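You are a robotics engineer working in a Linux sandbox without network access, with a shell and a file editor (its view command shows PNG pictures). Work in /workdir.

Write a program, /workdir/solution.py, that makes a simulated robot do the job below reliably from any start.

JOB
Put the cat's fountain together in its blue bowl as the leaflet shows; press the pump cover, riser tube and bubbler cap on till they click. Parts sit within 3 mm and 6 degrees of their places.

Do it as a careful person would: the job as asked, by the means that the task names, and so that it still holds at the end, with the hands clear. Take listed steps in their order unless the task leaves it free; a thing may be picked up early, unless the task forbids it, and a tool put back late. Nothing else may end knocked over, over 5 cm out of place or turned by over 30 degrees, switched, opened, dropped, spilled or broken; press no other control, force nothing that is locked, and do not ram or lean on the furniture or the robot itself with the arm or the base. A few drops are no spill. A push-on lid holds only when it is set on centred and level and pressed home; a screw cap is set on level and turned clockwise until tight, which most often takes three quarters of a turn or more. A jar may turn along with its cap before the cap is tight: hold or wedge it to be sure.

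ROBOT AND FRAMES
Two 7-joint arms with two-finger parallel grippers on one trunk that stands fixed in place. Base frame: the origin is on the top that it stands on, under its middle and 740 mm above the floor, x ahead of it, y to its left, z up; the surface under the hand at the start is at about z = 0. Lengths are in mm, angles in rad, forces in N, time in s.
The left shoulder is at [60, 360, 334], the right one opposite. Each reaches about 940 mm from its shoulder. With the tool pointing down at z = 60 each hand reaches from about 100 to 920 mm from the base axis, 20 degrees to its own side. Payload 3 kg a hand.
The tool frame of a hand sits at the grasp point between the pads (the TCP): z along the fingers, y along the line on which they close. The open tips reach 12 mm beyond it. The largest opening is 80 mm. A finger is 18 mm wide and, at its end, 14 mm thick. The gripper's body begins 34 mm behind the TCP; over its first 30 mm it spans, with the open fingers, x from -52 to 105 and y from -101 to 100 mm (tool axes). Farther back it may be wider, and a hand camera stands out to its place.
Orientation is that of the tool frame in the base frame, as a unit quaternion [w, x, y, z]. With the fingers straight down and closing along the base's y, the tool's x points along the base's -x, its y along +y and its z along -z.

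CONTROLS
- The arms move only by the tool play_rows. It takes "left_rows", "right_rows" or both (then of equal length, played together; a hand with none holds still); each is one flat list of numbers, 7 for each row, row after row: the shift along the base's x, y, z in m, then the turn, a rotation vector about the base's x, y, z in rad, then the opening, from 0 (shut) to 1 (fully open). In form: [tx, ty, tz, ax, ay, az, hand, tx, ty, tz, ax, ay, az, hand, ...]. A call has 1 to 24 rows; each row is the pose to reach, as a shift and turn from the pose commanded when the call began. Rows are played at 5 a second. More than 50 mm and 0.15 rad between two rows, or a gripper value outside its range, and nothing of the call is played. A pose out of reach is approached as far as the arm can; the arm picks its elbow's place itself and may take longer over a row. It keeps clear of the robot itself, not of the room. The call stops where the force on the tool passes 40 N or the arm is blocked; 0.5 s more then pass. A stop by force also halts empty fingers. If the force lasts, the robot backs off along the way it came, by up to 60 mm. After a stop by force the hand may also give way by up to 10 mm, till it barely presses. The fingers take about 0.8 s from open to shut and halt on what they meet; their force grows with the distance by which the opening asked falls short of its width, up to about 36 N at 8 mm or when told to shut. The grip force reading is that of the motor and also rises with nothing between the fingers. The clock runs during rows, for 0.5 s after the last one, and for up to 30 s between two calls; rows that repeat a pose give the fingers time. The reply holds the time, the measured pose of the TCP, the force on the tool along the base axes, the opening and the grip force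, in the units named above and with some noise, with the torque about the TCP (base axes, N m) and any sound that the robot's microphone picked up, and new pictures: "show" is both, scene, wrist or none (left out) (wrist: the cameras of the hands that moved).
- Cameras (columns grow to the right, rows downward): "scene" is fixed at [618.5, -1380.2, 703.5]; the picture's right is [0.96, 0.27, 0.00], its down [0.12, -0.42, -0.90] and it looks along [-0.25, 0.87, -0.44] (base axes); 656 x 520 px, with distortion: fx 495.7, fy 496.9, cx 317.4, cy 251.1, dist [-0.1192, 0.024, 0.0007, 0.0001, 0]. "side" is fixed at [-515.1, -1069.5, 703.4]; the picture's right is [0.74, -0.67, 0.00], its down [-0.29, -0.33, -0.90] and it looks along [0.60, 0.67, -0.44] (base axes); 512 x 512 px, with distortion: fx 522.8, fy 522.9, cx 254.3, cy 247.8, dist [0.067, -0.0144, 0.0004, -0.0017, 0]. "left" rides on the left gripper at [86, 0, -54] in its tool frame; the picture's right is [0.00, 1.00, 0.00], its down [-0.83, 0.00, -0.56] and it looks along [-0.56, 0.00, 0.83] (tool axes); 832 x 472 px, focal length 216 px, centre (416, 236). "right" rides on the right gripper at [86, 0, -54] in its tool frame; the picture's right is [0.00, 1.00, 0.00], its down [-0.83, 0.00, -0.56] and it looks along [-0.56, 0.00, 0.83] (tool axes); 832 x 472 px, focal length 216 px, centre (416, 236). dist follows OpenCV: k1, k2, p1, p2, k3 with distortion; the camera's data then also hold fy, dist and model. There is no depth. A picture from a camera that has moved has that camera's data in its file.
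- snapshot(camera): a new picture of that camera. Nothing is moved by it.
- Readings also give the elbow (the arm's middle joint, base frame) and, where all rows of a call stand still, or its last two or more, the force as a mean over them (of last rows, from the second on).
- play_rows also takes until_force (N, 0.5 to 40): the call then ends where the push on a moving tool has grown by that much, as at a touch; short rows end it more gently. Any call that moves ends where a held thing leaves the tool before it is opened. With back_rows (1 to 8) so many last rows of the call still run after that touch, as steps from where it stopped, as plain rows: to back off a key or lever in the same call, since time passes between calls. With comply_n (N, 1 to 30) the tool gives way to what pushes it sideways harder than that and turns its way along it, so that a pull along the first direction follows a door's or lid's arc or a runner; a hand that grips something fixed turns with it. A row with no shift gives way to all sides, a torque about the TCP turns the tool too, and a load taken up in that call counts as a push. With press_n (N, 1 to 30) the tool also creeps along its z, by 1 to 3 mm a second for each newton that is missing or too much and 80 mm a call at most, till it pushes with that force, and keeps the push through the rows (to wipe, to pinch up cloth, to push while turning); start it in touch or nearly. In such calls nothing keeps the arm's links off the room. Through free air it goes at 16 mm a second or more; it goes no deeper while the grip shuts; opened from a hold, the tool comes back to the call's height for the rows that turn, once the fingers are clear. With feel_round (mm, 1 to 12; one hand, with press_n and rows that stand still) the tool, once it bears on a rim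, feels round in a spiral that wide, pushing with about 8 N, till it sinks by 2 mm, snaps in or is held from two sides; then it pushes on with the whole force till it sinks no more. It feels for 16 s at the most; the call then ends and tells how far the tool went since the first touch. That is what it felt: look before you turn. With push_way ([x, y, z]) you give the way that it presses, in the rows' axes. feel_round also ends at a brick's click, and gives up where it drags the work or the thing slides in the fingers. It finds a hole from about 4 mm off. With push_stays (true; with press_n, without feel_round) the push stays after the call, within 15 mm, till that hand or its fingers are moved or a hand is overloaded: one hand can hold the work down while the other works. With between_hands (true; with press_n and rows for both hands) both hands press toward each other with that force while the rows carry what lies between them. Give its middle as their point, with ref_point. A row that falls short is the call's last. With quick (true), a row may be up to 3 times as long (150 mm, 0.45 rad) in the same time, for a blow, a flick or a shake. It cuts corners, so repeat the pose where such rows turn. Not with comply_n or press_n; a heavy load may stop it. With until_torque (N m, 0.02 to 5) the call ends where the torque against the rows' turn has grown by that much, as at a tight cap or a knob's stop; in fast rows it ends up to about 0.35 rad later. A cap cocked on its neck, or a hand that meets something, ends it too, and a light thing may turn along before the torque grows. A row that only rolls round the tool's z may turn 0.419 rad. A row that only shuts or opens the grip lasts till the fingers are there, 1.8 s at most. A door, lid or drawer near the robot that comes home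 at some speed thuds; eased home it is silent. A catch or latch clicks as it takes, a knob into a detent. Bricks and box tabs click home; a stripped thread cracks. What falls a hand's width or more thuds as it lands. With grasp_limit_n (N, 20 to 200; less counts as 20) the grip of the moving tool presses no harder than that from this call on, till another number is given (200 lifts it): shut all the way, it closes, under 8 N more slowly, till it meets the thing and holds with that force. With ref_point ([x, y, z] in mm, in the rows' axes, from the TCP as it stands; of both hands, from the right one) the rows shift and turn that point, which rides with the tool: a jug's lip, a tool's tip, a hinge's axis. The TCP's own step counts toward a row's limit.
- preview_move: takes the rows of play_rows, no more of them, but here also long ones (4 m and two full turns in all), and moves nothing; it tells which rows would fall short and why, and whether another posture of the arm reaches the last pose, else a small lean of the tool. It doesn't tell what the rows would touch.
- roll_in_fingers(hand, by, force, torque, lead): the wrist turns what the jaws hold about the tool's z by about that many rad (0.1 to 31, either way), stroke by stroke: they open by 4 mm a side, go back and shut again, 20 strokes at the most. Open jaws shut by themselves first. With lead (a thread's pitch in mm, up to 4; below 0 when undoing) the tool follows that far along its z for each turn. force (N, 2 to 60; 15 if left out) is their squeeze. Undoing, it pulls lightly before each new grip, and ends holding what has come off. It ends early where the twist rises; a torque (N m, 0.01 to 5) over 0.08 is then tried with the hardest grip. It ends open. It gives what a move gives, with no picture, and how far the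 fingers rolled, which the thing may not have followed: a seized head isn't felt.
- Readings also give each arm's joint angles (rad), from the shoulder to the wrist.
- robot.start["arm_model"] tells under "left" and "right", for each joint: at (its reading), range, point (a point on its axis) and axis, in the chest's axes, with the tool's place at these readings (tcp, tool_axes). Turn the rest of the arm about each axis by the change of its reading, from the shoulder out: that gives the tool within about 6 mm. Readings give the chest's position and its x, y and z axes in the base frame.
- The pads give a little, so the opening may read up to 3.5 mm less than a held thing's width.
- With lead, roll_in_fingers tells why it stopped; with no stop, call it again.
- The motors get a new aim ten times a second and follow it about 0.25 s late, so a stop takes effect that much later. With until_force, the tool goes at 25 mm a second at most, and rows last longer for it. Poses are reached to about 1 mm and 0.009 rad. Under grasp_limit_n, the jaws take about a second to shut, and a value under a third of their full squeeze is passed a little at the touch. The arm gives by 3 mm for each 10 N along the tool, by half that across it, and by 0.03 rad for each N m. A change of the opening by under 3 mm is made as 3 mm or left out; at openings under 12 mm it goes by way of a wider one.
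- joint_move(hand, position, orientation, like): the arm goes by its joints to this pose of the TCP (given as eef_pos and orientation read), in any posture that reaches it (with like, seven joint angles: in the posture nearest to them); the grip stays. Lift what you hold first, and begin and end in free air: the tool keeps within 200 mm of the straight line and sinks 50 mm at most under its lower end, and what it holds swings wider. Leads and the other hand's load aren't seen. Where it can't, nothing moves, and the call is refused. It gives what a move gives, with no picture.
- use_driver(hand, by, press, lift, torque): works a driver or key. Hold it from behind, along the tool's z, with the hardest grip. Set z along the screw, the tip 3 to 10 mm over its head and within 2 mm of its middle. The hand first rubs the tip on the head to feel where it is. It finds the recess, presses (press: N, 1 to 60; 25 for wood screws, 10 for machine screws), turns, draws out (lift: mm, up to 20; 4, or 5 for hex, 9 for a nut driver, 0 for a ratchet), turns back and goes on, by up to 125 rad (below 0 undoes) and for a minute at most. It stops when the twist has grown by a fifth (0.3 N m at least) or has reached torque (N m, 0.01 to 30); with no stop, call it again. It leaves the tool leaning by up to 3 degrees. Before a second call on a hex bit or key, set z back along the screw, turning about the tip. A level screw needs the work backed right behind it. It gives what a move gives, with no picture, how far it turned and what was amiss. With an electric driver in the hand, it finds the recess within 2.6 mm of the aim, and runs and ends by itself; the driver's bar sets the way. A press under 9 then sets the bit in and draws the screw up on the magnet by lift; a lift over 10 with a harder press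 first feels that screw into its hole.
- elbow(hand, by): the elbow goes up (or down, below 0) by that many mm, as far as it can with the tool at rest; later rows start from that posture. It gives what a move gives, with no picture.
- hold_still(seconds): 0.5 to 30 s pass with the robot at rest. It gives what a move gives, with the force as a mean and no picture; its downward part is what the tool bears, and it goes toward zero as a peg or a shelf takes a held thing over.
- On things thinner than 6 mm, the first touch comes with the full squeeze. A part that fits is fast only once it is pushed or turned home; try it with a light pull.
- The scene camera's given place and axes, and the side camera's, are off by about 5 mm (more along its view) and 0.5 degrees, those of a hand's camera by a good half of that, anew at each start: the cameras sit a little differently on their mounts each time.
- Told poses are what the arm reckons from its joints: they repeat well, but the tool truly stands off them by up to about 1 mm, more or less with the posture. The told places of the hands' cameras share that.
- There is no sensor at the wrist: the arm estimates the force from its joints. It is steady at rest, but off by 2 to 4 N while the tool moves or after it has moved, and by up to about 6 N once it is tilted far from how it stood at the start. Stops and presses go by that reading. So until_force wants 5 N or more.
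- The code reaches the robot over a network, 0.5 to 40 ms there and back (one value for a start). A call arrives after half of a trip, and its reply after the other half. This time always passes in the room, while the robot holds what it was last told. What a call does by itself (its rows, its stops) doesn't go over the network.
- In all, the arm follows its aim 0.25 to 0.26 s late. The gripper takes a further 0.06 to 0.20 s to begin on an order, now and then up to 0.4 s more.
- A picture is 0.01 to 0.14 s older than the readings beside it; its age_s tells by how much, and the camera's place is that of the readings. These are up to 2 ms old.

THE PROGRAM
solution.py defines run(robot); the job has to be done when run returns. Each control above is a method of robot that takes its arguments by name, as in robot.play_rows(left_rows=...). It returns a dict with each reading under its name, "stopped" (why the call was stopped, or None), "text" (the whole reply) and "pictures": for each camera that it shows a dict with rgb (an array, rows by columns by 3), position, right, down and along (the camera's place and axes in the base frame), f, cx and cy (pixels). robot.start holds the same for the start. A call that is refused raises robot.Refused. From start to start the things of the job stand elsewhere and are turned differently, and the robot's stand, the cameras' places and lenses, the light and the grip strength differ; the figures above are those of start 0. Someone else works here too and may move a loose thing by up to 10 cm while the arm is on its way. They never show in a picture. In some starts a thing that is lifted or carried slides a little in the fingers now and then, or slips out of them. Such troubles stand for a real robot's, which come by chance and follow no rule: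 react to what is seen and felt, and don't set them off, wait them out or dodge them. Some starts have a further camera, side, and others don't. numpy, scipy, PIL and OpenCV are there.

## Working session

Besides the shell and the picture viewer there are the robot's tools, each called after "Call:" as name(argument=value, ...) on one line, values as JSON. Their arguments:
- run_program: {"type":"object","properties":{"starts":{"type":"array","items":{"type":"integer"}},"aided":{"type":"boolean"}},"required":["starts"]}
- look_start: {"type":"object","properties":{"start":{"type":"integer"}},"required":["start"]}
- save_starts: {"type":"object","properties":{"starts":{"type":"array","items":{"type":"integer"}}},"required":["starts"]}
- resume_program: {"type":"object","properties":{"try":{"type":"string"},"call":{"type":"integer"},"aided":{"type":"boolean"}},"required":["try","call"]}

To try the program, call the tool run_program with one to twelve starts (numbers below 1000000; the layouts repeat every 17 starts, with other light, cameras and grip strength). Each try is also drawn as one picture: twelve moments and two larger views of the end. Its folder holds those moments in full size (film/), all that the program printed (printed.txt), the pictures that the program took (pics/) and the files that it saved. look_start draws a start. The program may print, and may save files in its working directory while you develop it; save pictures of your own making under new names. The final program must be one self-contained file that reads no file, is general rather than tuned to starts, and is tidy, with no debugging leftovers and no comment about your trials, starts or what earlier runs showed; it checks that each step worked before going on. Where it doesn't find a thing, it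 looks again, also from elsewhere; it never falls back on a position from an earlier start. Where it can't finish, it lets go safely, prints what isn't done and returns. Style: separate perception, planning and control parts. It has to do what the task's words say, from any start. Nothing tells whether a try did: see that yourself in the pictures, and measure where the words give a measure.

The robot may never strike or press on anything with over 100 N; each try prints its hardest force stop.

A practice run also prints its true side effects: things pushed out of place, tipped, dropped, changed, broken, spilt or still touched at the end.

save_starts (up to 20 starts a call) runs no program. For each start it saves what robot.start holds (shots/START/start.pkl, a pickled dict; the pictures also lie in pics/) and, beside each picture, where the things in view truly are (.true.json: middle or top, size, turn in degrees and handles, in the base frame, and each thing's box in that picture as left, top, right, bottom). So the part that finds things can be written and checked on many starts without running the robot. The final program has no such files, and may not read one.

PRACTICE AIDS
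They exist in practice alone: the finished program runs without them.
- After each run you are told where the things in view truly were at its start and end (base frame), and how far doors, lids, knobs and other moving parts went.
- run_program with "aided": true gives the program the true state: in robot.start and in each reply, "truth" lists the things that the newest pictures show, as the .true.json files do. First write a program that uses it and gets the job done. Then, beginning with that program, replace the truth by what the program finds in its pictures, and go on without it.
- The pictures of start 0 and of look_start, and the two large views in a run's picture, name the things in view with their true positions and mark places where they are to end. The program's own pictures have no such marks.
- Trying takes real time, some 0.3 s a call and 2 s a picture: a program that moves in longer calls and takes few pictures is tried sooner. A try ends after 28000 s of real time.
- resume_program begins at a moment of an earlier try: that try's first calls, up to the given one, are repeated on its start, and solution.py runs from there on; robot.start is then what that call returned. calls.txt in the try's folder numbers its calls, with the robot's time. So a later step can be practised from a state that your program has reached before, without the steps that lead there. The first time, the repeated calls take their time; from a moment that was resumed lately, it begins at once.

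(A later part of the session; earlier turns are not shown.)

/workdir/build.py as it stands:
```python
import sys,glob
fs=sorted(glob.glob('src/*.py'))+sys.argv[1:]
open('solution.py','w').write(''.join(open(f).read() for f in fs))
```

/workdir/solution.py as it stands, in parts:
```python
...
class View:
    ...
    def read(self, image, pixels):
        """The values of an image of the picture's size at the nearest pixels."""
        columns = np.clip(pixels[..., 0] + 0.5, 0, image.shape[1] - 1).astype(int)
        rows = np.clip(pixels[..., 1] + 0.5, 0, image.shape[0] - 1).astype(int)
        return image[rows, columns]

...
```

Call:
run_program(starts=[463,470,472])

```text
start 463: the program ran to its end; ended at 440 s after 301 calls; force stops 0; side effects: none; picture: runs/058_start463/film.png
truly, at the start (base frame, mm): fountain bowl middle [310.0, -350.0, 30.0], turned -90.0 degrees; pump motor middle [269.0, -221.0, 11.0], turned -97.0 degrees; impeller middle [143.0, -429.0, 18.0], turned -124.0 degrees; foam sleeve middle [222.0, -570.0, 13.0], turned -95.0 degrees; filter holder middle [375.0, -560.0, 11.0], turned -65.0 degrees; charcoal cartridge middle [149.0, -549.0, 8.0], turned -73.0 degrees; charcoal cartridge middle [148.0, -724.0, 8.0], turned -120.0 degrees; drinking disc middle [392.0, -137.0, 11.0], turned -86.0 degrees; spout cup middle [220.0, -71.0, 14.0], turned -93.0 degrees; pump cover middle [233.0, -164.0, 15.0], turned -102.0 degrees; riser tube middle [328.0, -719.0, 35.0], turned -89.0 degrees; bubbler cap middle [303.0, -775.0, 8.0], turned -75.0 degrees; impeller stand middle [143.0, -429.0, 6.0], turned -124.0 degrees; fountain leaflet middle [604.0, -414.0, 133.0], turned -90.0 degrees; white clothespin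 middle [235.0, 15.0, 8.0], turned 14.0 degrees
truly, at the end (base frame, mm): fountain bowl middle [308.0, -353.0, 30.0], turned -90.0 degrees; foam sleeve middle [307.0, -353.0, 19.0], turned -50.0 degrees; filter holder middle [308.0, -353.0, 47.0], turned -90.0 degrees; charcoal cartridge middle [308.0, -408.0, 47.0], turned -42.0 degrees; charcoal cartridge middle [308.0, -297.0, 47.0], turned -115.0 degrees; drinking disc middle [308.0, -352.0, 65.0], turned -67.0 degrees; spout cup middle [308.0, -353.0, 90.0], turned 133.0 degrees; pump cover middle [309.0, -353.0, 39.0], turned -160.0 degrees; riser tube middle [309.0, -353.0, 78.0], turned -177.0 degrees; bubbler cap middle [309.0, -353.0, 113.0], turned -135.0 degrees; yellow t-shirt middle [416.0, 261.0, 2.0], its own corners (two of the hem, then the upper outer ends) [[166.0, 398.0, 2.0], [207.0, 67.0, 2.0], [561.0, 24.0, 3.0], [499.0, 525.0, 3.0]], the middle of its top edge [617.0, 285.0, 2.0], 100% lying open; fountain leaflet middle [604.0, -414.0, 133.0], turned -90.0 degrees; impeller stand middle [143.0, -429.0, 6.0], turned -124.0 degrees; white clothespin middle [235.0, 15.0, 8.0], turned 14.0 degrees; folded blue t-shirt middle [448.0, 672.0, 31.0], turned -89.0 degrees; folded green t-shirt middle [446.0, 675.0, 10.0], turned -91.0 degrees
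The fountain is assembled.
real 584 s, robot 440 s

start 470: the program ran to its end; ended at 464 s after 304 calls; force stops 0; side effects: none; picture: runs/058_start470/film.png
truly, at the start (base frame, mm): fountain bowl middle [334.0, -395.0, 30.0], turned -87.0 degrees; pump motor middle [198.0, -351.0, 11.0], turned -105.0 degrees; impeller middle [189.0, -500.0, 18.0], turned -75.0 degrees; foam sleeve middle [211.0, -607.0, 13.0], turned -69.0 degrees; filter holder middle [375.0, -610.0, 11.0], turned -65.0 degrees; charcoal cartridge middle [118.0, -597.0, 8.0], turned -73.0 degrees; charcoal cartridge middle [173.0, -723.0, 8.0], turned -81.0 degrees; drinking disc middle [379.0, -168.0, 11.0], turned -98.0 degrees; spout cup middle [140.0, -215.0, 14.0], turned -54.0 degrees; pump cover middle [223.0, -204.0, 15.0], turned -63.0 degrees; riser tube middle [285.0, -761.0, 35.0], turned -67.0 degrees; bubbler cap middle [264.0, -843.0, 8.0], turned -94.0 degrees; impeller stand middle [189.0, -500.0, 6.0], turned -75.0 degrees
truly, at the end (base frame, mm): fountain bowl middle [334.0, -395.0, 30.0], turned -87.0 degrees; pump motor middle [335.0, -395.0, 17.0], turned 44.0 degrees; impeller middle [335.0, -395.0, 25.0], turned 28.0 degrees; foam sleeve middle [334.0, -395.0, 19.0], turned -20.0 degrees; filter holder middle [334.0, -395.0, 47.0], turned -90.0 degrees; charcoal cartridge middle [334.0, -450.0, 47.0], turned 126.0 degrees; charcoal cartridge middle [334.0, -339.0, 47.0], turned -76.0 degrees; drinking disc middle [334.0, -395.0, 65.0], turned 127.0 degrees; spout cup middle [334.0, -395.0, 90.0], turned -69.0 degrees; pump cover middle [335.0, -395.0, 39.0], turned -138.0 degrees; riser tube middle [335.0, -395.0, 78.0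], turned -171.0 degrees; bubbler cap middle [335.0, -395.0, 113.0], turned -154.0 degrees; yellow t-shirt middle [416.0, 211.0, 2.0], its own corners (two of the hem, then the upper outer ends) [[166.0, 348.0, 2.0], [207.0, 17.0, 2.0], [561.0, -26.0, 3.0], [499.0, 475.0, 3.0]], the middle of its top edge [617.0, 235.0, 2.0], 100% lying open; impeller stand middle [189.0, -500.0, 6.0], turned -75.0 degrees; fountain leaflet middle [605.0, -460.0, 133.0], turned -91.0 degrees; folded blue t-shirt middle [448.0, 622.0, 31.0], turned -89.0 degrees
charcoal cartridge: the right arm was stopped on its way: stopped (right hand): the held thing left the tool; the commanded pose is now the measured one
The fountain is assembled.
real 596 s, robot 464 s

start 472: the program ran to its end; ended at 409 s after 283 calls; force stops 0; side effects: none; picture: runs/058_start472/film.png
truly, at the start (base frame, mm): fountain bowl middle [314.0, -348.0, 30.0], turned -89.0 degrees; pump motor middle [143.0, -249.0, 11.0], turned -121.0 degrees; impeller middle [221.0, -487.0, 18.0], turned -81.0 degrees; foam sleeve middle [225.0, -563.0, 13.0], turned -90.0 degrees; filter holder middle [375.0, -560.0, 11.0], turned -65.0 degrees; charcoal cartridge middle [146.0, -512.0, 8.0], turned -84.0 degrees; charcoal cartridge middle [183.0, -635.0, 8.0], turned -106.0 degrees; drinking disc middle [392.0, -137.0, 11.0], turned -100.0 degrees; spout cup middle [114.0, -116.0, 14.0], turned -102.0 degrees; pump cover middle [226.0, -116.0, 15.0], turned -88.0 degrees; riser tube middle [188.0, -726.0, 35.0], turned -110.0 degrees; bubbler cap middle [281.0, -782.0, 8.0], turned -96.0 degrees; white clothespin middle [235.0, 15.0, 8.0], turned 14.0 degrees; yellow t-shirt middle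 [416.0, 261.0, 2.0], its own corners (two of the hem, then the upper outer ends) [[166.0, 398.0, 2.0], [207.0, 67.0, 2.0], [561.0, 24.0, 3.0], [499.0, 525.0, 3.0]], the middle of its top edge [617.0, 285.0, 2.0], 100% lying open; fountain leaflet middle [604.0, -400.0, 133.0], turned -90.0 degrees; impeller stand middle [221.0, -487.0, 6.0], turned -81.0 degrees
truly, at the end (base frame, mm): fountain bowl middle [314.0, -348.0, 30.0], turned -89.0 degrees; foam sleeve middle [314.0, -347.0, 19.0], turned -56.0 degrees; filter holder middle [314.0, -348.0, 47.0], turned -94.0 degrees; charcoal cartridge middle [311.0, -403.0, 47.0], turned -78.0 degrees; charcoal cartridge middle [318.0, -292.0, 47.0], turned -105.0 degrees; drinking disc middle [315.0, -348.0, 65.0], turned -87.0 degrees; spout cup middle [315.0, -348.0, 90.0], turned -162.0 degrees; pump cover middle [315.0, -348.0, 39.0], turned -165.0 degrees; riser tube middle [315.0, -348.0, 78.0], turned 175.0 degrees; bubbler cap middle [315.0, -348.0, 113.0], turned -156.0 degrees; yellow t-shirt middle [416.0, 261.0, 2.0], its own corners (two of the hem, then the upper outer ends) [[166.0, 398.0, 2.0], [207.0, 67.0, 2.0], [561.0, 24.0, 3.0], [499.0, 525.0, 3.0]], the middle of its top edge [617.0, 285.0, 2.0], 100% lying open; impeller stand middle [221.0, -487.0, 6.0], turned -81.0 degrees; fountain leaflet middle [604.0, -400.0, 133.0], turned -90.0 degrees; white clothespin middle [235.0, 15.0, 8.0], turned 14.0 degrees; folded blue t-shirt middle [448.0, 672.0, 31.0], turned -89.0 degrees; folded green t-shirt middle [446.0, 675.0, 10.0], turned -91.0 degrees
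The fountain is assembled.
real 547 s, robot 409 s
```

```bash
cd /workdir && for s in 463 472; do echo == $s; grep -c REFUSED runs/058_start$s/log.txt; grep -n "held thing left\|TROUBLE\|REFUSED" runs/058_start$s/log.txt | sed -E "s/ q \[[^]]*\] F/ F/" | cut -c1-230; done; echo == 470; grep -n "held thing left\|TROUBLE\|REFUSED" runs/058_start470/log.txt | sed -E "s/ q \[[^]]*\] F/ F/" | cut -c1-260; echo; awk '/===== sleev/{f=1} f{print; n++} n>26{exit}' runs/058_start463/log.txt | sed -E "s/ q \[[^]]*\] F/ F/" | cut -c1-200
```

```text
== 463
4
186:126 play_rows r t 183.9 [222.7, -570.9, 24.6] F [-1.0, 0.9, 0.3] w 49.0 3.1 {'grasp_limit_n': 40} stopped in row 1 (right hand): the held thing left the tool; the commanded pose is now the 
222:152 joint_move REFUSED it found no way there; nothing moved [-1.21  0.18  1.    2.64  1.86 -0.2   1.05]
256:177 joint_move REFUSED it found no way there; nothing moved [-2.13 -0.18  2.12  2.52  0.69  1.31  0.28]
403:279 joint_move REFUSED it found no way there; nothing moved [ 0.98  0.08 -1.29  2.68  1.8  -0.05 -0.38]
406:282 joint_move REFUSED it found no way there; nothing moved [ 1.61 -0.17 -1.47  2.67  2.8  -0.51 -0.34]
== 472
3
165:115 play_rows r t 164.6 [225.2, -563.1, 28.3] F [-0.4, 0.6, -2.5] w 48.6 1.8  stopped in row 1 (right hand): the held thing left the tool; the commanded pose is now the 
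198:138 joint_move REFUSED it found no way there; nothing moved [-1.29  0.14  0.99  2.69  1.85 -0.23  0.79]
376:262 joint_move REFUSED it found no way there; nothing moved [ 0.94 -0.07 -1.55  2.73  1.35 -0.   -0.87]
379:265 joint_move REFUSED it found no way there; nothing moved [ 1.44 -0.48 -1.82  2.8   1.97 -0.5  -1.03]
== 470
162:111 play_rows r t 173.8 [211.5, -607.5, 24.1] F [-1.6, 3.1, 1.1] w 48.5 1.7 {'grasp_limit_n': 40} stopped in row 1 (right hand): the held thing left the tool; the commanded pose is now the 
196:135 joint_move REFUSED it found no way there; nothing moved [-1.02  0.2   0.66  2.56  1.93 -0.21 -0.56]
288:199 joint_move r t 308.1 [310.5, -594.4, 64.6] F [-1.1, 2.5, 0.6] w 0.0 27.8  stopped (right hand): the held thing left the tool; the commanded pose is now the measured ['stopped (right hand): the held thing left the tool; the commanded pose is now the mea
289:   # !!!!! TROUBLE the right arm was stopped on its way: stopped (right hand): the held thing left the tool; the commanded pose is now the measured one | last: cartr [ 118.4 -597.4   -0.1] tilt0.0 s0.90; cartr [ 118.4 -597.4   -0.1] tilt0.0 s0.91
417:287 joint_move REFUSED it found no way there; nothing moved [ 1.16 -0.19 -1.57  2.7   2.72 -0.47  0.04]

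   # fitting ===== sleev [ 224.1 -570.5   -0. ] tilt0.0 s0.78 lean 0 h 120 165 roll 0 put [ 309. -353.    6.] q [-1.2   0.33  0.44  2.61  2.58 -0.27  0.82] [-0.74  0.22  0.92  2.68  2.65 -0.37  0.89]
120 play_rows r t 176.7 [307.6, -353.1, 81.4] F [-0.7, -0.3, -2.2] w 66.7 0.1   
   # route 3 False
121 joint_move r t 178.1 [268.8, -415.6, 132.3] F [0.8, 0.4, -2.0] w 66.7 0.2   
122 joint_move r t 179.6 [291.3, -546.7, 89.3] F [0.2, 1.9, -1.0] w 66.7 0.1   
123 joint_move r t 180.9 [224.0, -570.3, 48.9] F [0.5, 1.4, -0.6] w 66.7 0.0   
124 snapshot s124_fetch_sleeve
   # confirm sleev [ 223.3 -570.5   -0.1] tilt0.0 s0.78 
125 play_rows r t 182.5 [222.7, -570.9, 24.4] F [-1.1, 0.9, 0.1] w 66.7 0.1 {'until_force': 10}  
126 play_rows r t 183.9 [222.7, -570.9, 24.6] F [-1.0, 0.9, 0.3] w 49.0 3.1 {'grasp_limit_n': 40} stopped in row 1 (right hand): the held thing left the tool; the commanded pose is now the 
127 hold_still r t 186.4 [222.7, -570.9, 24.6] F [-1.0, 0.8, 0.3] w 48.7 1.8 {'seconds': 2.0}  
128 hold_still r t 187.4 [222.7, -570.9, 24.6] F [-0.9, 0.9, 0.4] w 48.7 1.8 {'seconds': 0.5}  
129 hold_still r t 188.4 [222.7, -570.9, 24.6] F [-0.8, 0.9, 0.5] w 48.7 1.3 {'seconds': 0.5}  
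130 play_rows r t 189.7 [223.6, -570.3, 49.0] F [-0.3, 0.5, -2.5] w 48.7 1.0   
   # route 2 True
131 joint_move r t 190.9 [277.9, -565.4, 107.7] F [-0.6, -0.6, -1.4] w 48.7 1.6   
132 joint_move r t 192.7 [308.9, -352.2, 93.2] F [-0.1, -0.2, -1.2] w 48.7 1.7   
133 snapshot s133_aim_sleeve
   # watch_held sleev in grip [ 1.07 -0.14 -1.01] [-0.36  0.3 ] s0.55 0.55
   # aim [ 308.7 -352.8    6.1] | bowl [ 305.6 -353.1    0. ] tilt0.0 s0.22; bowl [ 307.7 -354.7    0.1] tilt0.0 s0.24; bowl [ 310.3 -354.8    0.2] tilt0.0 s0.20
134 play_rows r t 195.7 [309.1, -353.2, 44.9] F [0.1, 0.0, -0.8] w 51.3 12.1 {'until_force': 10}  
135 snapshot s135_aim_sleeve
   # watch_held sleev in grip [-0.46 -0.13 -0.31] [0.2  0.16] s0.54 0.54
   # aim [ 308.8 -352.8    5.7] | bowl [ 305.7 -352.7   -0.1] tilt0.0 s0.13; bowl [ 307.5 -355.1    0. ] tilt0.0 s0.16; bowl [ 310.  -355.4    0.2] tilt0.0 s0.13
136 play_rows r t 196.9 [308.9, -353.0, 38.9] F [0.4, 0.3, -0.2] w 54.2 24.5   
137 play_rows r t 198.8 [308.1, -352.9, 30.4] F [1.2, -0.9, 9.2] w 54.2 24.8 {'until_force': 15}  
138 play_rows r t 200.2 [308.0, -352.8, 30.3] F [0.3, 0.1, -0.6] w 63.2 0.0   
```

```bash
cd /workdir && python3 build.py && wc -l solution.py && diff solution.py old/solution_057.py; python3 -c "import ast;ast.parse(open('solution.py').read())" && awk 'length>120' solution.py | wc -l && grep -n "open(\|pickle\|truth\|imwrite" solution.py | head
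```

```text
2166 solution.py
1658a1659
>         poses = [pose for a, b in zip([self.pose, *corners], corners) for pose in a.line_to(b, spacing)]
1660,1661c1661
<             poses = [pose for a, b in zip([self.pose, *corners], corners) for pose in a.line_to(b, spacing)]
<             rows, corners = poses[:self.MOST_ROWS], poses[self.MOST_ROWS:]
---
>             rows, poses = poses[:self.MOST_ROWS], poses[self.MOST_ROWS:]
1664c1664
<                 corners = rows[np.argmin([np.linalg.norm(row.at - self.pose.at) for row in rows]):][1:] + corners
---
>                 poses = rows[np.argmin([np.linalg.norm(row.at - self.pose.at) for row in rows]):][1:] + poses
1667c1667
<             if not corners:
---
>             if not poses:
0
```

```bash
cd /workdir && sed -n 152,168p runs/058_start472/log.txt | cut -c1-210; cp solution.py old/solution_059.py && rm -rf old/src_059 && cp -r src old/src_059
```

```text
103 snapshot s103_fetch_sleeve
   # confirm sleev [ 224.4 -563.    -0. ] tilt0.0 s0.76 
104 play_rows r t 151.0 [224.9, -562.5, 24.8] q [-0.99, 0.39, 0.28, 2.62, 2.52, -0.19, 0.67] F [-0.1, 1.4, 1.0] w 66.6 0.1 {'until_force': 10}  
105 play_rows r t 152.1 [224.9, -562.5, 24.9] q [-0.99, 0.39, 0.28, 2.62, 2.52, -0.19, 0.67] F [-0.1, 1.2, 1.4] w 49.0 1.6 {'grasp_limit_n': 40}  
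106 hold_still r t 154.6 [224.9, -562.5, 24.8] q [-0.99, 0.39, 0.28, 2.62, 2.52, -0.19, 0.67] F [-0.2, 1.3, 1.3] w 49.0 1.2 {'seconds': 2.0}  
107 hold_still r t 155.6 [224.9, -562.5, 24.8] q [-0.99, 0.39, 0.28, 2.62, 2.52, -0.19, 0.67] F [-0.1, 1.3, 1.2] w 49.3 2.7 {'seconds': 0.5}  
108 hold_still r t 156.6 [224.9, -562.5, 24.8] q [-0.99, 0.39, 0.28, 2.62, 2.52, -0.19, 0.67] F [-0.1, 1.3, 1.0] w 49.3 2.6 {'seconds': 0.5}  
109 play_rows r t 157.5 [224.9, -562.5, 24.7] q [-0.99, 0.39, 0.28, 2.62, 2.52, -0.19, 0.67] F [-0.1, 1.4, 0.9] w 67.0 0.1   
110 play_rows r t 158.4 [224.6, -562.4, 23.6] q [-1.02, 0.39, 0.32, 2.64, 2.43, -0.18, 0.58] F [0.7, -0.3, 0.3] w 67.0 0.2 {'until_force': 10}  
111 play_rows r t 159.5 [224.7, -562.4, 23.8] q [-1.02, 0.39, 0.32, 2.64, 2.43, -0.18, 0.58] F [0.7, -0.5, 0.7] w 48.6 2.0 {'grasp_limit_n': 40}  
112 hold_still r t 162.0 [224.7, -562.4, 23.8] q [-1.02, 0.39, 0.32, 2.64, 2.43, -0.18, 0.58] F [0.8, -0.5, 0.7] w 48.6 0.9 {'seconds': 2.0}  
113 hold_still r t 163.0 [224.7, -562.4, 23.8] q [-1.02, 0.39, 0.32, 2.64, 2.43, -0.18, 0.58] F [0.7, -0.5, 0.7] w 48.6 1.3 {'seconds': 0.5}  
114 hold_still r t 164.0 [224.7, -562.4, 23.8] q [-1.02, 0.39, 0.32, 2.64, 2.43, -0.18, 0.58] F [0.8, -0.3, 0.9] w 48.6 1.6 {'seconds': 0.5}  
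115 play_rows r t 164.6 [225.2, -563.1, 28.3] q [-1.02, 0.37, 0.32, 2.64, 2.46, -0.18, 0.61] F [-0.4, 0.6, -2.5] w 48.6 1.8  stopped in row 1 (right hand): the held thing left the tool; the commanded pose is no
116 play_rows r t 165.8 [224.3, -562.8, 49.3] q [-1.17, 0.32, 0.44, 2.63, 2.57, -0.26, 0.6] F [0.6, 2.0, -1.0] w 48.6 1.7   
   # route 3 True
117 joint_move r t 167.2 [281.9, -514.2, 95.5] q [-1.19, 0.23, 0.7, 2.6, 2.74, -0.39, 0.24] F [0.5, -1.5, -1.5] w 48.6 1.9   
```

Call:
run_program(starts=[475,476,477,478,479,480,481,482,483,484,485,486])

```text
start 475: the program ran to its end; ended at 521 s after 346 calls; force stops 0; side effects: none; picture: runs/059_start475/film.png
truly, at the start (base frame, mm): fountain bowl middle [310.0, -350.0, 30.0], turned -90.0 degrees; pump motor middle [167.0, -311.0, 11.0], turned -119.0 degrees; impeller middle [152.0, -414.0, 18.0], turned -108.0 degrees; foam sleeve middle [225.0, -563.0, 13.0], turned -90.0 degrees; filter holder middle [375.0, -560.0, 11.0], turned -65.0 degrees; charcoal cartridge middle [155.0, -561.0, 8.0], turned -111.0 degrees; charcoal cartridge middle [166.0, -668.0, 8.0], turned -111.0 degrees; drinking disc middle [375.0, -140.0, 11.0], turned -91.0 degrees; spout cup middle [147.0, -149.0, 14.0], turned -73.0 degrees; pump cover middle [253.0, -128.0, 15.0], turned -90.0 degrees; riser tube middle [229.0, -669.0, 35.0], turned -112.0 degrees; bubbler cap middle [358.0, -793.0, 8.0], turned -118.0 degrees; fountain leaflet middle [604.0, -400.0, 133.0], turned -90.0 degrees; impeller stand middle [152.0, -414.0, 6.0], turned -108.0 degrees
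truly, at the end (base frame, mm): fountain bowl middle [313.0, -349.0, 30.0], turned -91.0 degrees; foam sleeve middle [312.0, -349.0, 19.0], turned -15.0 degrees; filter holder middle [313.0, -349.0, 47.0], turned -90.0 degrees; charcoal cartridge middle [313.0, -404.0, 47.0], turned -76.0 degrees; charcoal cartridge middle [313.0, -294.0, 47.0], turned -104.0 degrees; drinking disc middle [313.0, -349.0, 65.0], turned 119.0 degrees; spout cup middle [314.0, -349.0, 90.0], turned -148.0 degrees; pump cover middle [314.0, -349.0, 39.0], turned 172.0 degrees; riser tube middle [314.0, -349.0, 78.0], turned -113.0 degrees; bubbler cap middle [314.0, -349.0, 113.0], turned 167.0 degrees; yellow t-shirt middle [416.0, 261.0, 2.0], its own corners (two of the hem, then the upper outer ends) [[166.0, 398.0, 2.0], [207.0, 67.0, 2.0], [561.0, 24.0, 3.0], [499.0, 525.0, 3.0]], the middle of its top edge [617.0, 285.0, 2.0], 100% lying open; fountain leaflet middle [604.0, -400.0, 133.0], turned -90.0 degrees; impeller stand middle [152.0, -415.0, 6.0], turned -108.0 degrees; white clothespin middle [235.0, 15.0, 8.0], turned 14.0 degrees; folded blue t-shirt middle [448.0, 672.0, 31.0], turned -89.0 degrees; folded green t-shirt middle [446.0, 675.0, 10.0], turned -91.0 degrees
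filter holder: it is not where it was seen
The fountain is assembled.

start 476: the program ran to its end; ended at 376 s after 264 calls; force stops 0; side effects: none; picture: runs/059_start476/film.png
truly, at the start (base frame, mm): fountain bowl middle [295.0, -346.0, 30.0], turned -91.0 degrees; pump motor middle [240.0, -209.0, 11.0], turned -78.0 degrees; impeller middle [137.0, -472.0, 18.0], turned -126.0 degrees; foam sleeve middle [225.0, -563.0, 13.0], turned -90.0 degrees; filter holder middle [375.0, -560.0, 11.0], turned -65.0 degrees; charcoal cartridge middle [109.0, -635.0, 8.0], turned -129.0 degrees; charcoal cartridge middle [209.0, -671.0, 8.0], turned -80.0 degrees; drinking disc middle [393.0, -149.0, 11.0], turned -91.0 degrees; spout cup middle [235.0, -74.0, 14.0], turned -115.0 degrees; pump cover middle [119.0, -163.0, 15.0], turned -65.0 degrees; riser tube middle [167.0, -575.0, 35.0], turned -64.0 degrees; bubbler cap middle [191.0, -785.0, 8.0], turned -108.0 degrees; fountain leaflet middle [605.0, -379.0, 133.0], turned -90.0 degrees
truly, at the end (base frame, mm): fountain bowl middle [295.0, -346.0, 30.0], turned -91.0 degrees; pump motor middle [295.0, -346.0, 17.0], turned -2.0 degrees; impeller middle [295.0, -345.0, 25.0], turned 14.0 degrees; foam sleeve middle [295.0, -346.0, 19.0], turned 15.0 degrees; filter holder middle [295.0, -346.0, 47.0], turned -90.0 degrees; charcoal cartridge middle [294.0, -401.0, 47.0], turned -9.0 degrees; charcoal cartridge middle [295.0, -291.0, 47.0], turned -75.0 degrees; drinking disc middle [295.0, -345.0, 65.0], turned -76.0 degrees; spout cup middle [295.0, -345.0, 90.0], turned 25.0 degrees; riser tube middle [295.0, -346.0, 78.0], turned -34.0 degrees; bubbler cap middle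 [295.0, -346.0, 113.0], turned -151.0 degrees; yellow t-shirt middle [416.0, 261.0, 2.0], its own corners (two of the hem, then the upper outer ends) [[166.0, 398.0, 2.0], [207.0, 67.0, 2.0], [561.0, 24.0, 3.0], [499.0, 525.0, 3.0]], the middle of its top edge [617.0, 285.0, 2.0], 100% lying open; impeller stand middle [137.0, -472.0, 6.0], turned -126.0 degrees; white clothespin middle [235.0, 15.0, 8.0], turned 14.0 degrees; fountain leaflet middle [605.0, -379.0, 133.0], turned -90.0 degrees; folded blue t-shirt middle [448.0, 672.0, 31.0], turned -89.0 degrees
The fountain is assembled.

start 477: the program ran to its end; ended at 527 s after 350 calls; force stops 0; side effects: none; picture: runs/059_start477/film.png
truly, at the start (base frame, mm): fountain bowl middle [310.0, -350.0, 30.0], turned -90.0 degrees; pump motor middle [173.0, -330.0, 11.0], turned -95.0 degrees; impeller middle [144.0, -457.0, 18.0], turned -72.0 degrees; foam sleeve middle [221.0, -539.0, 13.0], turned -94.0 degrees; filter holder middle [375.0, -560.0, 11.0], turned -65.0 degrees; charcoal cartridge middle [168.0, -647.0, 8.0], turned -88.0 degrees; charcoal cartridge middle [219.0, -732.0, 8.0], turned -55.0 degrees; drinking disc middle [381.0, -145.0, 11.0], turned -98.0 degrees; spout cup middle [97.0, -115.0, 14.0], turned -128.0 degrees; pump cover middle [101.0, -193.0, 15.0], turned -116.0 degrees; riser tube middle [161.0, -573.0, 35.0], turned -73.0 degrees; bubbler cap middle [402.0, -719.0, 8.0], turned -67.0 degrees; fountain leaflet middle [604.0, -400.0, 133.0], turned -90.0 degrees
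truly, at the end (base frame, mm): fountain bowl middle [310.0, -349.0, 30.0], turned -91.0 degrees; foam sleeve middle [310.0, -348.0, 19.0], turned -76.0 degrees; filter holder middle [310.0, -348.0, 47.0], turned -90.0 degrees; charcoal cartridge middle [310.0, -403.0, 47.0], turned 4.0 degrees; charcoal cartridge middle [310.0, -293.0, 47.0], turned -64.0 degrees; drinking disc middle [310.0, -348.0, 65.0], turned 113.0 degrees; spout cup middle [311.0, -348.0, 90.0], turned -116.0 degrees; pump cover middle [311.0, -349.0, 39.0], turned 136.0 degrees; riser tube middle [311.0, -349.0, 78.0], turned 16.0 degrees; bubbler cap middle [311.0, -349.0, 113.0], turned -138.0 degrees; yellow t-shirt middle [416.0, 261.0, 2.0], its own corners (two of the hem, then the upper outer ends) [[166.0, 398.0, 2.0], [207.0, 67.0, 2.0], [561.0, 24.0, 3.0], [499.0, 525.0, 3.0]], the middle of its top edge [617.0, 285.0, 2.0], 100% lying open; impeller stand middle [144.0, -457.0, 6.0], turned -72.0 degrees; fountain leaflet middle [604.0, -400.0, 133.0], turned -90.0 degrees; white clothespin middle [235.0, 15.0, 8.0], turned 14.0 degrees; folded blue t-shirt middle [448.0, 672.0, 31.0], turned -89.0 degrees; folded green t-shirt middle [446.0, 675.0, 10.0], turned -91.0 degrees
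The fountain is assembled.

start 478: the program ran to its end; ended at 464 s after 305 calls; force stops 0; side effects: none; picture: runs/059_start478/film.png
truly, at the start (base frame, mm): fountain bowl middle [315.0, -393.0, 30.0], turned -88.0 degrees; pump motor middle [181.0, -273.0, 11.0], turned -121.0 degrees; impeller middle [155.0, -458.0, 18.0], turned -99.0 degrees; foam sleeve middle [184.0, -546.0, 13.0], turned -89.0 degrees; filter holder middle [375.0, -610.0, 11.0], turned -65.0 degrees; charcoal cartridge middle [134.0, -624.0, 8.0], turned -85.0 degrees; charcoal cartridge middle [216.0, -806.0, 8.0], turned -73.0 degrees; drinking disc middle [396.0, -162.0, 11.0], turned -95.0 degrees; spout cup middle [254.0, -111.0, 14.0], turned -111.0 degrees; pump cover middle [250.0, -196.0, 15.0], turned -86.0 degrees; riser tube middle [232.0, -709.0, 35.0], turned -71.0 degrees; bubbler cap middle [186.0, -713.0, 8.0], turned -102.0 degrees; yellow t-shirt middle [416.0, 211.0, 2.0], its own corners (two of the hem, then the upper outer ends) [[166.0, 348.0, 2.0], [207.0, 17.0, 2.0], [561.0, -26.0, 3.0], [499.0, 475.0, 3.0]], the middle of its top edge [617.0, 235.0, 2.0], 100% lying open; impeller stand middle [155.0, -458.0, 6.0], turned -99.0 degrees
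truly, at the end (base frame, mm): fountain bowl middle [315.0, -394.0, 30.0], turned -88.0 degrees; impeller middle [316.0, -394.0, 25.0], turned -15.0 degrees; foam sleeve middle [315.0, -394.0, 19.0], turned -44.0 degrees; filter holder middle [315.0, -394.0, 47.0], turned -90.0 degrees; charcoal cartridge middle [315.0, -339.0, 47.0], turned -125.0 degrees; charcoal cartridge middle [315.0, -449.0, 47.0], turned 73.0 degrees; drinking disc middle [316.0, -394.0, 65.0], turned -95.0 degrees; spout cup middle [316.0, -394.0, 90.0], turned 174.0 degrees; riser tube middle [315.0, -394.0, 78.0], turned -162.0 degrees; bubbler cap middle [315.0, -394.0, 113.0], turned -176.0 degrees; yellow t-shirt middle [416.0, 211.0, 2.0], its own corners (two of the hem, then the upper outer ends) [[166.0, 348.0, 2.0], [207.0, 17.0, 2.0], [561.0, -26.0, 3.0], [499.0, 475.0, 3.0]], the middle of its top edge [617.0, 235.0, 2.0], 100% lying open; folded blue t-shirt middle [448.0, 622.0, 31.0], turned -89.0 degrees; impeller stand middle [155.0, -459.0, 6.0], turned -99.0 degrees; folded green t-shirt middle [446.0, 625.0, 10.0], turned -91.0 degrees; red tin middle [250.0, 600.0, 18.0], turned -90.0 degrees; fountain leaflet middle [604.0, -450.0, 133.0], turned -90.0 degrees
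The fountain is assembled.

start 479: the program ran to its end; ended at 525 s after 362 calls; force stops 0; side effects: none; picture: runs/059_start479/film.png
truly, at the start (base frame, mm): fountain bowl middle [283.0, -348.0, 30.0], turned -91.0 degrees; pump motor middle [142.0, -267.0, 11.0], turned -112.0 degrees; impeller middle [147.0, -453.0, 18.0], turned -83.0 degrees; foam sleeve middle [225.0, -563.0, 13.0], turned -90.0 degrees; filter holder middle [375.0, -560.0, 11.0], turned -65.0 degrees; charcoal cartridge middle [154.0, -559.0, 8.0], turned -70.0 degrees; charcoal cartridge middle [204.0, -673.0, 8.0], turned -73.0 degrees; drinking disc middle [397.0, -120.0, 11.0], turned -97.0 degrees; spout cup middle [138.0, -138.0, 14.0], turned -116.0 degrees; pump cover middle [265.0, -123.0, 15.0], turned -103.0 degrees; riser tube middle [330.0, -722.0, 35.0], turned -93.0 degrees; bubbler cap middle [217.0, -738.0, 8.0], turned -74.0 degrees; fountain leaflet middle [603.0, -408.0, 133.0], turned -90.0 degrees; white clothespin middle [235.0, 15.0, 8.0], turned 14.0 degrees
truly, at the end (base frame, mm): fountain bowl middle [279.0, -345.0, 30.0], turned -90.0 degrees; foam sleeve middle [280.0, -345.0, 19.0], turned -56.0 degrees; filter holder middle [279.0, -345.0, 47.0], turned 91.0 degrees; charcoal cartridge middle [279.0, -290.0, 47.0], turned -154.0 degrees; charcoal cartridge middle [280.0, -400.0, 47.0], turned 40.0 degrees; drinking disc middle [280.0, -344.0, 65.0], turned 169.0 degrees; spout cup middle [280.0, -345.0, 90.0], turned -177.0 degrees; pump cover middle [280.0, -345.0, 39.0], turned -119.0 degrees; riser tube middle [280.0, -345.0, 78.0], turned 161.0 degrees; bubbler cap middle [280.0, -345.0, 113.0], turned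 121.0 degrees; yellow t-shirt middle [416.0, 261.0, 2.0], its own corners (two of the hem, then the upper outer ends) [[166.0, 398.0, 2.0], [207.0, 67.0, 2.0], [561.0, 24.0, 3.0], [499.0, 525.0, 3.0]], the middle of its top edge [617.0, 285.0, 2.0], 100% lying open; impeller stand middle [147.0, -453.0, 6.0], turned -83.0 degrees; fountain leaflet middle [603.0, -408.0, 133.0], turned -90.0 degrees; white clothespin middle [235.0, 15.0, 8.0], turned 14.0 degrees; folded blue t-shirt middle [448.0, 672.0, 31.0], turned -89.0 degrees; folded green t-shirt middle [446.0, 675.0, 10.0], turned -91.0 degrees
charcoal cartridge: it slipped out of the fingers
The fountain is assembled.

start 480: the program ran to its end; ended at 558 s after 364 calls; force stops 0; side effects: none; picture: runs/059_start480/film.png
truly, at the start (base frame, mm): fountain bowl middle [310.0, -350.0, 30.0], turned -90.0 degrees; pump motor middle [269.0, -221.0, 11.0], turned -97.0 degrees; impeller middle [143.0, -429.0, 18.0], turned -124.0 degrees; foam sleeve middle [222.0, -570.0, 13.0], turned -95.0 degrees; filter holder middle [375.0, -560.0, 11.0], turned -65.0 degrees; charcoal cartridge middle [149.0, -549.0, 8.0], turned -73.0 degrees; charcoal cartridge middle [148.0, -724.0, 8.0], turned -120.0 degrees; drinking disc middle [392.0, -137.0, 11.0], turned -86.0 degrees; spout cup middle [220.0, -71.0, 14.0], turned -93.0 degrees; pump cover middle [233.0, -164.0, 15.0], turned -102.0 degrees; riser tube middle [328.0, -719.0, 35.0], turned -89.0 degrees; bubbler cap middle [303.0, -775.0, 8.0], turned -75.0 degrees; white clothespin middle [235.0, 15.0, 8.0], turned 14.0 degrees; yellow t-shirt middle [416.0, 261.0, 2.0], its own corners (two of the hem, then the upper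 outer ends) [[166.0, 398.0, 2.0], [207.0, 67.0, 2.0], [561.0, 24.0, 3.0], [499.0, 525.0, 3.0]], the middle of its top edge [617.0, 285.0, 2.0], 100% lying open; fountain leaflet middle [604.0, -414.0, 133.0], turned -90.0 degrees; impeller stand middle [143.0, -429.0, 6.0], turned -124.0 degrees
truly, at the end (base frame, mm): fountain bowl middle [307.0, -352.0, 30.0], turned -90.0 degrees; impeller middle [308.0, -352.0, 25.0], turned -150.0 degrees; foam sleeve middle [307.0, -352.0, 19.0], turned -48.0 degrees; filter holder middle [307.0, -352.0, 47.0], turned -90.0 degrees; charcoal cartridge middle [307.0, -297.0, 47.0], turned 22.0 degrees; charcoal cartridge middle [308.0, -407.0, 47.0], turned -133.0 degrees; drinking disc middle [308.0, -352.0, 65.0], turned -63.0 degrees; spout cup middle [308.0, -352.0, 90.0], turned 118.0 degrees; riser tube middle [308.0, -352.0, 78.0], turned 180.0 degrees; bubbler cap middle [308.0, -352.0, 113.0], turned -120.0 degrees; yellow t-shirt middle [416.0, 261.0, 2.0], its own corners (two of the hem, then the upper outer ends) [[166.0, 398.0, 2.0], [207.0, 67.0, 2.0], [561.0, 24.0, 3.0], [499.0, 525.0, 3.0]], the middle of its top edge [617.0, 285.0, 2.0], 100% lying open; fountain leaflet middle [604.0, -414.0, 133.0], turned -90.0 degrees; impeller stand middle [144.0, -429.0, 6.0], turned -123.0 degrees; white clothespin middle [235.0, 15.0, 8.0], turned 14.0 degrees; folded blue t-shirt middle [448.0, 672.0, 31.0], turned -89.0 degrees; folded green t-shirt middle [446.0, 675.0, 10.0], turned -91.0 degrees
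charcoal cartridge: the right arm was stopped on its way: stopped (right hand): the held thing left the tool; the commanded pose is now the measured one
charcoal cartridge: the right arm was stopped on its way: stopped (right hand): the held thing left the tool; the commanded pose is now the measured one
The fountain is assembled.

start 481: the program ran to its end; ended at 491 s after 320 calls; force stops 0; side effects: none; picture: runs/059_start481/film.png
truly, at the start (base frame, mm): fountain bowl middle [310.0, -350.0, 30.0], turned -90.0 degrees; pump motor middle [180.0, -285.0, 11.0], turned -86.0 degrees; impeller middle [154.0, -489.0, 18.0], turned -73.0 degrees; foam sleeve middle [195.0, -562.0, 13.0], turned -85.0 degrees; filter holder middle [375.0, -560.0, 11.0], turned -65.0 degrees; charcoal cartridge middle [218.0, -635.0, 8.0], turned -81.0 degrees; charcoal cartridge middle [192.0, -708.0, 8.0], turned -84.0 degrees; drinking disc middle [370.0, -134.0, 11.0], turned -92.0 degrees; spout cup middle [106.0, -156.0, 14.0], turned -111.0 degrees; pump cover middle [228.0, -172.0, 15.0], turned -71.0 degrees; riser tube middle [429.0, -715.0, 35.0], turned -114.0 degrees; bubbler cap middle [388.0, -757.0, 8.0], turned -81.0 degrees; fountain leaflet middle [603.0, -378.0, 133.0], turned -90.0 degrees; impeller stand middle [154.0, -489.0, 6.0], turned -73.0 degrees; white clothespin middle [235.0, 15.0, 8.0], turned 14.0 degrees
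truly, at the end (base frame, mm): fountain bowl middle [385.0, -372.0, 30.0], turned -85.0 degrees; foam sleeve middle [385.0, -372.0, 19.0], turned -118.0 degrees; filter holder middle [385.0, -372.0, 47.0], turned -90.0 degrees; charcoal cartridge middle [385.0, -426.0, 47.0], turned -61.0 degrees; charcoal cartridge middle [385.0, -316.0, 47.0], turned 151.0 degrees; drinking disc middle [386.0, -372.0, 65.0], turned 178.0 degrees; spout cup middle [386.0, -372.0, 90.0], turned -66.0 degrees; pump cover middle [386.0, -372.0, 39.0], turned -27.0 degrees; riser tube middle [386.0, -372.0, 78.0], turned -55.0 degrees; bubbler cap middle [386.0, -372.0, 113.0], turned -36.0 degrees; yellow t-shirt middle [416.0, 261.0, 2.0], its own corners (two of the hem, then the upper outer ends) [[166.0, 398.0, 2.0], [207.0, 67.0, 2.0], [561.0, 24.0, 3.0], [499.0, 525.0, 3.0]], the middle of its top edge [617.0, 285.0, 2.0], 100% lying open; impeller stand middle [153.0, -489.0, 6.0], turned -73.0 degrees; white clothespin middle [235.0, 15.0, 8.0], turned 14.0 degrees; fountain leaflet middle [603.0, -378.0, 133.0], turned -90.0 degrees; folded blue t-shirt middle [448.0, 672.0, 31.0], turned -89.0 degrees; folded green t-shirt middle [446.0, 675.0, 10.0], turned -91.0 degrees
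pump motor: the bowl is not where it was seen
The fountain is assembled.

start 482: the program ran to its end; ended at 406 s after 281 calls; force stops 0; side effects: none; picture: runs/059_start482/film.png
truly, at the start (base frame, mm): fountain bowl middle [311.0, -349.0, 30.0], turned -90.0 degrees; pump motor middle [268.0, -153.0, 11.0], turned -87.0 degrees; impeller middle [167.0, -494.0, 18.0], turned -110.0 degrees; foam sleeve middle [213.0, -579.0, 13.0], turned -87.0 degrees; filter holder middle [375.0, -560.0, 11.0], turned -65.0 degrees; charcoal cartridge middle [129.0, -559.0, 8.0], turned -75.0 degrees; charcoal cartridge middle [177.0, -726.0, 8.0], turned -99.0 degrees; drinking disc middle [394.0, -135.0, 11.0], turned -94.0 degrees; spout cup middle [141.0, -66.0, 14.0], turned -77.0 degrees; pump cover middle [151.0, -191.0, 15.0], turned -125.0 degrees; riser tube middle [402.0, -712.0, 35.0], turned -120.0 degrees; bubbler cap middle [205.0, -779.0, 8.0], turned -102.0 degrees; fountain leaflet middle [607.0, -278.0, 133.0], turned -90.0 degrees; impeller stand middle [167.0, -494.0, 6.0], turned -110.0 degrees; white clothespin middle [235.0, 15.0, 8.0], turned 14.0 degrees
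truly, at the end (base frame, mm): fountain bowl middle [311.0, -349.0, 30.0], turned -90.0 degrees; pump motor middle [311.0, -349.0, 17.0], turned -145.0 degrees; foam sleeve middle [310.0, -350.0, 19.0], turned -29.0 degrees; filter holder middle [311.0, -349.0, 47.0], turned -90.0 degrees; charcoal cartridge middle [311.0, -293.0, 47.0], turned -161.0 degrees; charcoal cartridge middle [311.0, -404.0, 47.0], turned 32.0 degrees; drinking disc middle [311.0, -349.0, 65.0], turned -156.0 degrees; spout cup middle [311.0, -350.0, 90.0], turned -136.0 degrees; pump cover middle [311.0, -349.0, 39.0], turned -124.0 degrees; riser tube middle [311.0, -349.0, 78.0], turned 135.0 degrees; bubbler cap middle [311.0, -349.0, 113.0], turned 92.0 degrees; yellow t-shirt middle [416.0, 261.0, 2.0], its own corners (two of the hem, then the upper outer ends) [[166.0, 398.0, 2.0], [207.0, 67.0, 2.0], [561.0, 24.0, 3.0], [499.0, 525.0, 3.0]], the middle of its top edge [617.0, 285.0, 2.0], 100% lying open; impeller stand middle [167.0, -494.0, 6.0], turned -110.0 degrees; white clothespin middle [235.0, 15.0, 8.0], turned 14.0 degrees; folded blue t-shirt middle [448.0, 672.0, 31.0], turned -89.0 degrees; folded green t-shirt middle [446.0, 675.0, 10.0], turned -91.0 degrees
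drinking disc: it slipped out of the fingers
The fountain is assembled.

start 483: the program ran to its end; ended at 565 s after 349 calls; force stops 0; side effects: none; picture: runs/059_start483/film.png
truly, at the start (base frame, mm): fountain bowl middle [310.0, -350.0, 30.0], turned -90.0 degrees; pump motor middle [148.0, -236.0, 11.0], turned -108.0 degrees; impeller middle [172.0, -438.0, 18.0], turned -122.0 degrees; foam sleeve middle [218.0, -574.0, 13.0], turned -89.0 degrees; filter holder middle [375.0, -560.0, 11.0], turned -65.0 degrees; charcoal cartridge middle [141.0, -525.0, 8.0], turned -83.0 degrees; charcoal cartridge middle [123.0, -706.0, 8.0], turned -99.0 degrees; drinking disc middle [366.0, -132.0, 11.0], turned -90.0 degrees; spout cup middle [100.0, -112.0, 14.0], turned -55.0 degrees; pump cover middle [215.0, -175.0, 15.0], turned -100.0 degrees; riser tube middle [240.0, -703.0, 35.0], turned -64.0 degrees; bubbler cap middle [384.0, -754.0, 8.0], turned -74.0 degrees; fountain leaflet middle [604.0, -400.0, 133.0], turned -90.0 degrees
truly, at the end (base frame, mm): fountain bowl middle [399.0, -343.0, 30.0], turned -91.0 degrees; pump motor middle [399.0, -343.0, 17.0], turned 138.0 degrees; impeller middle [399.0, -343.0, 25.0], turned -43.0 degrees; foam sleeve middle [398.0, -342.0, 19.0], turned 15.0 degrees; filter holder middle [399.0, -343.0, 47.0], turned -90.0 degrees; charcoal cartridge middle [399.0, -398.0, 47.0], turned -33.0 degrees; charcoal cartridge middle [399.0, -287.0, 47.0], turned 135.0 degrees; drinking disc middle [399.0, -343.0, 65.0], turned -165.0 degrees; spout cup middle [399.0, -343.0, 90.0], turned 95.0 degrees; pump cover middle [399.0, -343.0, 39.0], turned -84.0 degrees; riser tube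 middle [399.0, -343.0, 78.0], turned -48.0 degrees; bubbler cap middle [399.0, -343.0, 113.0], turned -59.0 degrees; yellow t-shirt middle [416.0, 261.0, 2.0], its own corners (two of the hem, then the upper outer ends) [[166.0, 398.0, 2.0], [207.0, 67.0, 2.0], [561.0, 24.0, 3.0], [499.0, 525.0, 3.0]], the middle of its top edge [617.0, 285.0, 2.0], 100% lying open; impeller stand middle [172.0, -438.0, 6.0], turned -122.0 degrees; fountain leaflet middle [604.0, -400.0, 133.0], turned -90.0 degrees; white clothespin middle [235.0, 15.0, 8.0], turned 14.0 degrees
pump motor: the bowl is not where it was seen
drinking disc: it is not where it was seen
The fountain is assembled.

start 484: the program ran to its end; ended at 423 s after 274 calls; force stops 0; side effects: none; picture: runs/059_start484/film.png
truly, at the start (base frame, mm): fountain bowl middle [310.0, -450.0, 30.0], turned -90.0 degrees; pump motor middle [192.0, -302.0, 11.0], turned -80.0 degrees; impeller middle [157.0, -527.0, 18.0], turned -101.0 degrees; foam sleeve middle [170.0, -605.0, 13.0], turned -74.0 degrees; filter holder middle [375.0, -660.0, 11.0], turned -65.0 degrees; charcoal cartridge middle [158.0, -754.0, 8.0], turned -113.0 degrees; charcoal cartridge middle [154.0, -688.0, 8.0], turned -93.0 degrees; drinking disc middle [381.0, -233.0, 11.0], turned -88.0 degrees; spout cup middle [106.0, -207.0, 14.0], turned -96.0 degrees; pump cover middle [251.0, -292.0, 15.0], turned -63.0 degrees; riser tube middle [234.0, -746.0, 35.0], turned -58.0 degrees; bubbler cap middle [283.0, -852.0, 8.0], turned -98.0 degrees; yellow t-shirt middle [416.0, 161.0, 2.0], its own corners (two of the hem, then the upper outer ends) [[166.0, 298.0, 2.0], [207.0, -33.0, 2.0], [561.0,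 -76.0, 3.0], [499.0, 425.0, 3.0]], the middle of its top edge [617.0, 185.0, 2.0], 100% lying open; impeller stand middle [157.0, -527.0, 6.0], turned -101.0 degrees
truly, at the end (base frame, mm): fountain bowl middle [310.0, -450.0, 30.0], turned -90.0 degrees; pump motor middle [311.0, -450.0, 17.0], turned -146.0 degrees; foam sleeve middle [309.0, -450.0, 19.0], turned -29.0 degrees; filter holder middle [310.0, -450.0, 47.0], turned -90.0 degrees; charcoal cartridge middle [310.0, -506.0, 47.0], turned 11.0 degrees; charcoal cartridge middle [310.0, -395.0, 47.0], turned -97.0 degrees; drinking disc middle [311.0, -450.0, 65.0], turned -163.0 degrees; spout cup middle [311.0, -450.0, 90.0], turned -171.0 degrees; riser tube middle [311.0, -450.0, 78.0], turned -162.0 degrees; bubbler cap middle [311.0, -450.0, 113.0], turned -173.0 degrees; yellow t-shirt middle [416.0, 161.0, 2.0], its own corners (two of the hem, then the upper outer ends) [[166.0, 298.0, 2.0], [207.0, -33.0, 2.0], [561.0, -76.0, 3.0], [499.0, 425.0, 3.0]], the middle of its top edge [617.0, 185.0, 2.0], 100% lying open; impeller stand middle [157.0, -527.0, 6.0], turned -101.0 degrees; fountain leaflet middle [604.0, -500.0, 133.0], turned -90.0 degrees; folded blue t-shirt middle [448.0, 572.0, 31.0], turned -89.0 degrees; folded green t-shirt middle [446.0, 575.0, 10.0], turned -91.0 degrees; red tin middle [250.0, 550.0, 18.0], turned -90.0 degrees
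The fountain is assembled.

start 485: the program ran to its end; ended at 480 s after 320 calls; force stops 0; side effects: none; picture: runs/059_start485/film.png
truly, at the start (base frame, mm): fountain bowl middle [310.0, -350.0, 30.0], turned -90.0 degrees; pump motor middle [191.0, -205.0, 11.0], turned -91.0 degrees; impeller middle [134.0, -442.0, 18.0], turned -120.0 degrees; foam sleeve middle [201.0, -554.0, 13.0], turned -92.0 degrees; filter holder middle [375.0, -560.0, 11.0], turned -65.0 degrees; charcoal cartridge middle [94.0, -526.0, 8.0], turned -88.0 degrees; charcoal cartridge middle [172.0, -724.0, 8.0], turned -78.0 degrees; drinking disc middle [398.0, -126.0, 11.0], turned -91.0 degrees; spout cup middle [206.0, -83.0, 14.0], turned -106.0 degrees; pump cover middle [132.0, -228.0, 15.0], turned -78.0 degrees; riser tube middle [382.0, -728.0, 35.0], turned -85.0 degrees; bubbler cap middle [319.0, -799.0, 8.0], turned -90.0 degrees; fountain leaflet middle [604.0, -400.0, 133.0], turned -90.0 degrees; impeller stand middle [134.0, -442.0, 6.0], turned -120.0 degrees
truly, at the end (base frame, mm): fountain bowl middle [310.0, -350.0, 30.0], turned -90.0 degrees; pump motor middle [310.0, -350.0, 17.0], turned -168.0 degrees; foam sleeve middle [310.0, -349.0, 19.0], turned -47.0 degrees; filter holder middle [310.0, -350.0, 47.0], turned -90.0 degrees; charcoal cartridge middle [310.0, -295.0, 47.0], turned 52.0 degrees; charcoal cartridge middle [310.0, -406.0, 47.0], turned 31.0 degrees; drinking disc middle [310.0, -350.0, 65.0], turned -74.0 degrees; spout cup middle [311.0, -350.0, 90.0], turned -136.0 degrees; pump cover middle [310.0, -350.0, 39.0], turned -49.0 degrees; riser tube middle [310.0, -350.0, 78.0], turned 169.0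 degrees; bubbler cap middle [310.0, -350.0, 113.0], turned -150.0 degrees; yellow t-shirt middle [416.0, 261.0, 2.0], its own corners (two of the hem, then the upper outer ends) [[166.0, 398.0, 2.0], [207.0, 67.0, 2.0], [561.0, 24.0, 3.0], [499.0, 525.0, 3.0]], the middle of its top edge [617.0, 285.0, 2.0], 100% lying open; impeller stand middle [134.0, -442.0, 6.0], turned -120.0 degrees; fountain leaflet middle [604.0, -400.0, 133.0], turned -90.0 degrees; white clothespin middle [235.0, 15.0, 8.0], turned 14.0 degrees; folded blue t-shirt middle [448.0, 672.0, 31.0], turned -89.0 degrees
drinking disc: the right arm was stopped on its way: stopped (right hand): the held thing left the tool; the commanded pose is now the measured one
The fountain is assembled.

start 486: the program ran to its end; ended at 431 s after 280 calls; force stops 0; side effects: none; picture: runs/059_start486/film.png
truly, at the start (base frame, mm): fountain bowl middle [355.0, -347.0, 30.0], turned -92.0 degrees; pump motor middle [135.0, -255.0, 11.0], turned -117.0 degrees; impeller middle [164.0, -478.0, 18.0], turned -110.0 degrees; foam sleeve middle [202.0, -559.0, 13.0], turned -99.0 degrees; filter holder middle [375.0, -560.0, 11.0], turned -65.0 degrees; charcoal cartridge middle [179.0, -629.0, 8.0], turned -100.0 degrees; charcoal cartridge middle [231.0, -727.0, 8.0], turned -112.0 degrees; drinking disc middle [395.0, -141.0, 11.0], turned -86.0 degrees; spout cup middle [152.0, -130.0, 14.0], turned -119.0 degrees; pump cover middle [239.0, -182.0, 15.0], turned -102.0 degrees; riser tube middle [338.0, -744.0, 35.0], turned -76.0 degrees; bubbler cap middle [348.0, -796.0, 8.0], turned -95.0 degrees; fountain leaflet middle [603.0, -388.0, 133.0], turned -90.0 degrees
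truly, at the end (base frame, mm): fountain bowl middle [355.0, -347.0, 30.0], turned -92.0 degrees; impeller middle [356.0, -347.0, 25.0], turned -105.0 degrees; foam sleeve middle [355.0, -347.0, 19.0], turned 22.0 degrees; filter holder middle [356.0, -348.0, 47.0], turned -89.0 degrees; charcoal cartridge middle [357.0, -403.0, 47.0], turned 25.0 degrees; charcoal cartridge middle [355.0, -293.0, 47.0], turned 139.0 degrees; drinking disc middle [356.0, -347.0, 65.0], turned 124.0 degrees; spout cup middle [356.0, -347.0, 90.0], turned -105.0 degrees; riser tube middle [356.0, -347.0, 78.0], turned -77.0 degrees; bubbler cap middle [356.0, -347.0, 113.0], turned -63.0 degrees; yellow t-shirt middle [416.0, 261.0, 2.0], its own corners (two of the hem, then the upper outer ends) [[166.0, 398.0, 2.0], [207.0, 67.0, 2.0], [561.0, 24.0, 3.0], [500.0, 525.0, 3.0]], the middle of its top edge [618.0, 285.0, 2.0], 100% lying open; impeller stand middle [164.0, -478.0, 6.0], turned -110.0 degrees; white clothespin middle [235.0, 15.0, 8.0], turned 14.0 degrees; fountain leaflet middle [603.0, -388.0, 133.0], turned -90.0 degrees; folded blue t-shirt middle [448.0, 672.0, 31.0], turned -89.0 degrees; folded green t-shirt middle [447.0, 675.0, 10.0], turned -91.0 degrees
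bubbler cap: it is not where it was seen
The fountain is assembled.
```

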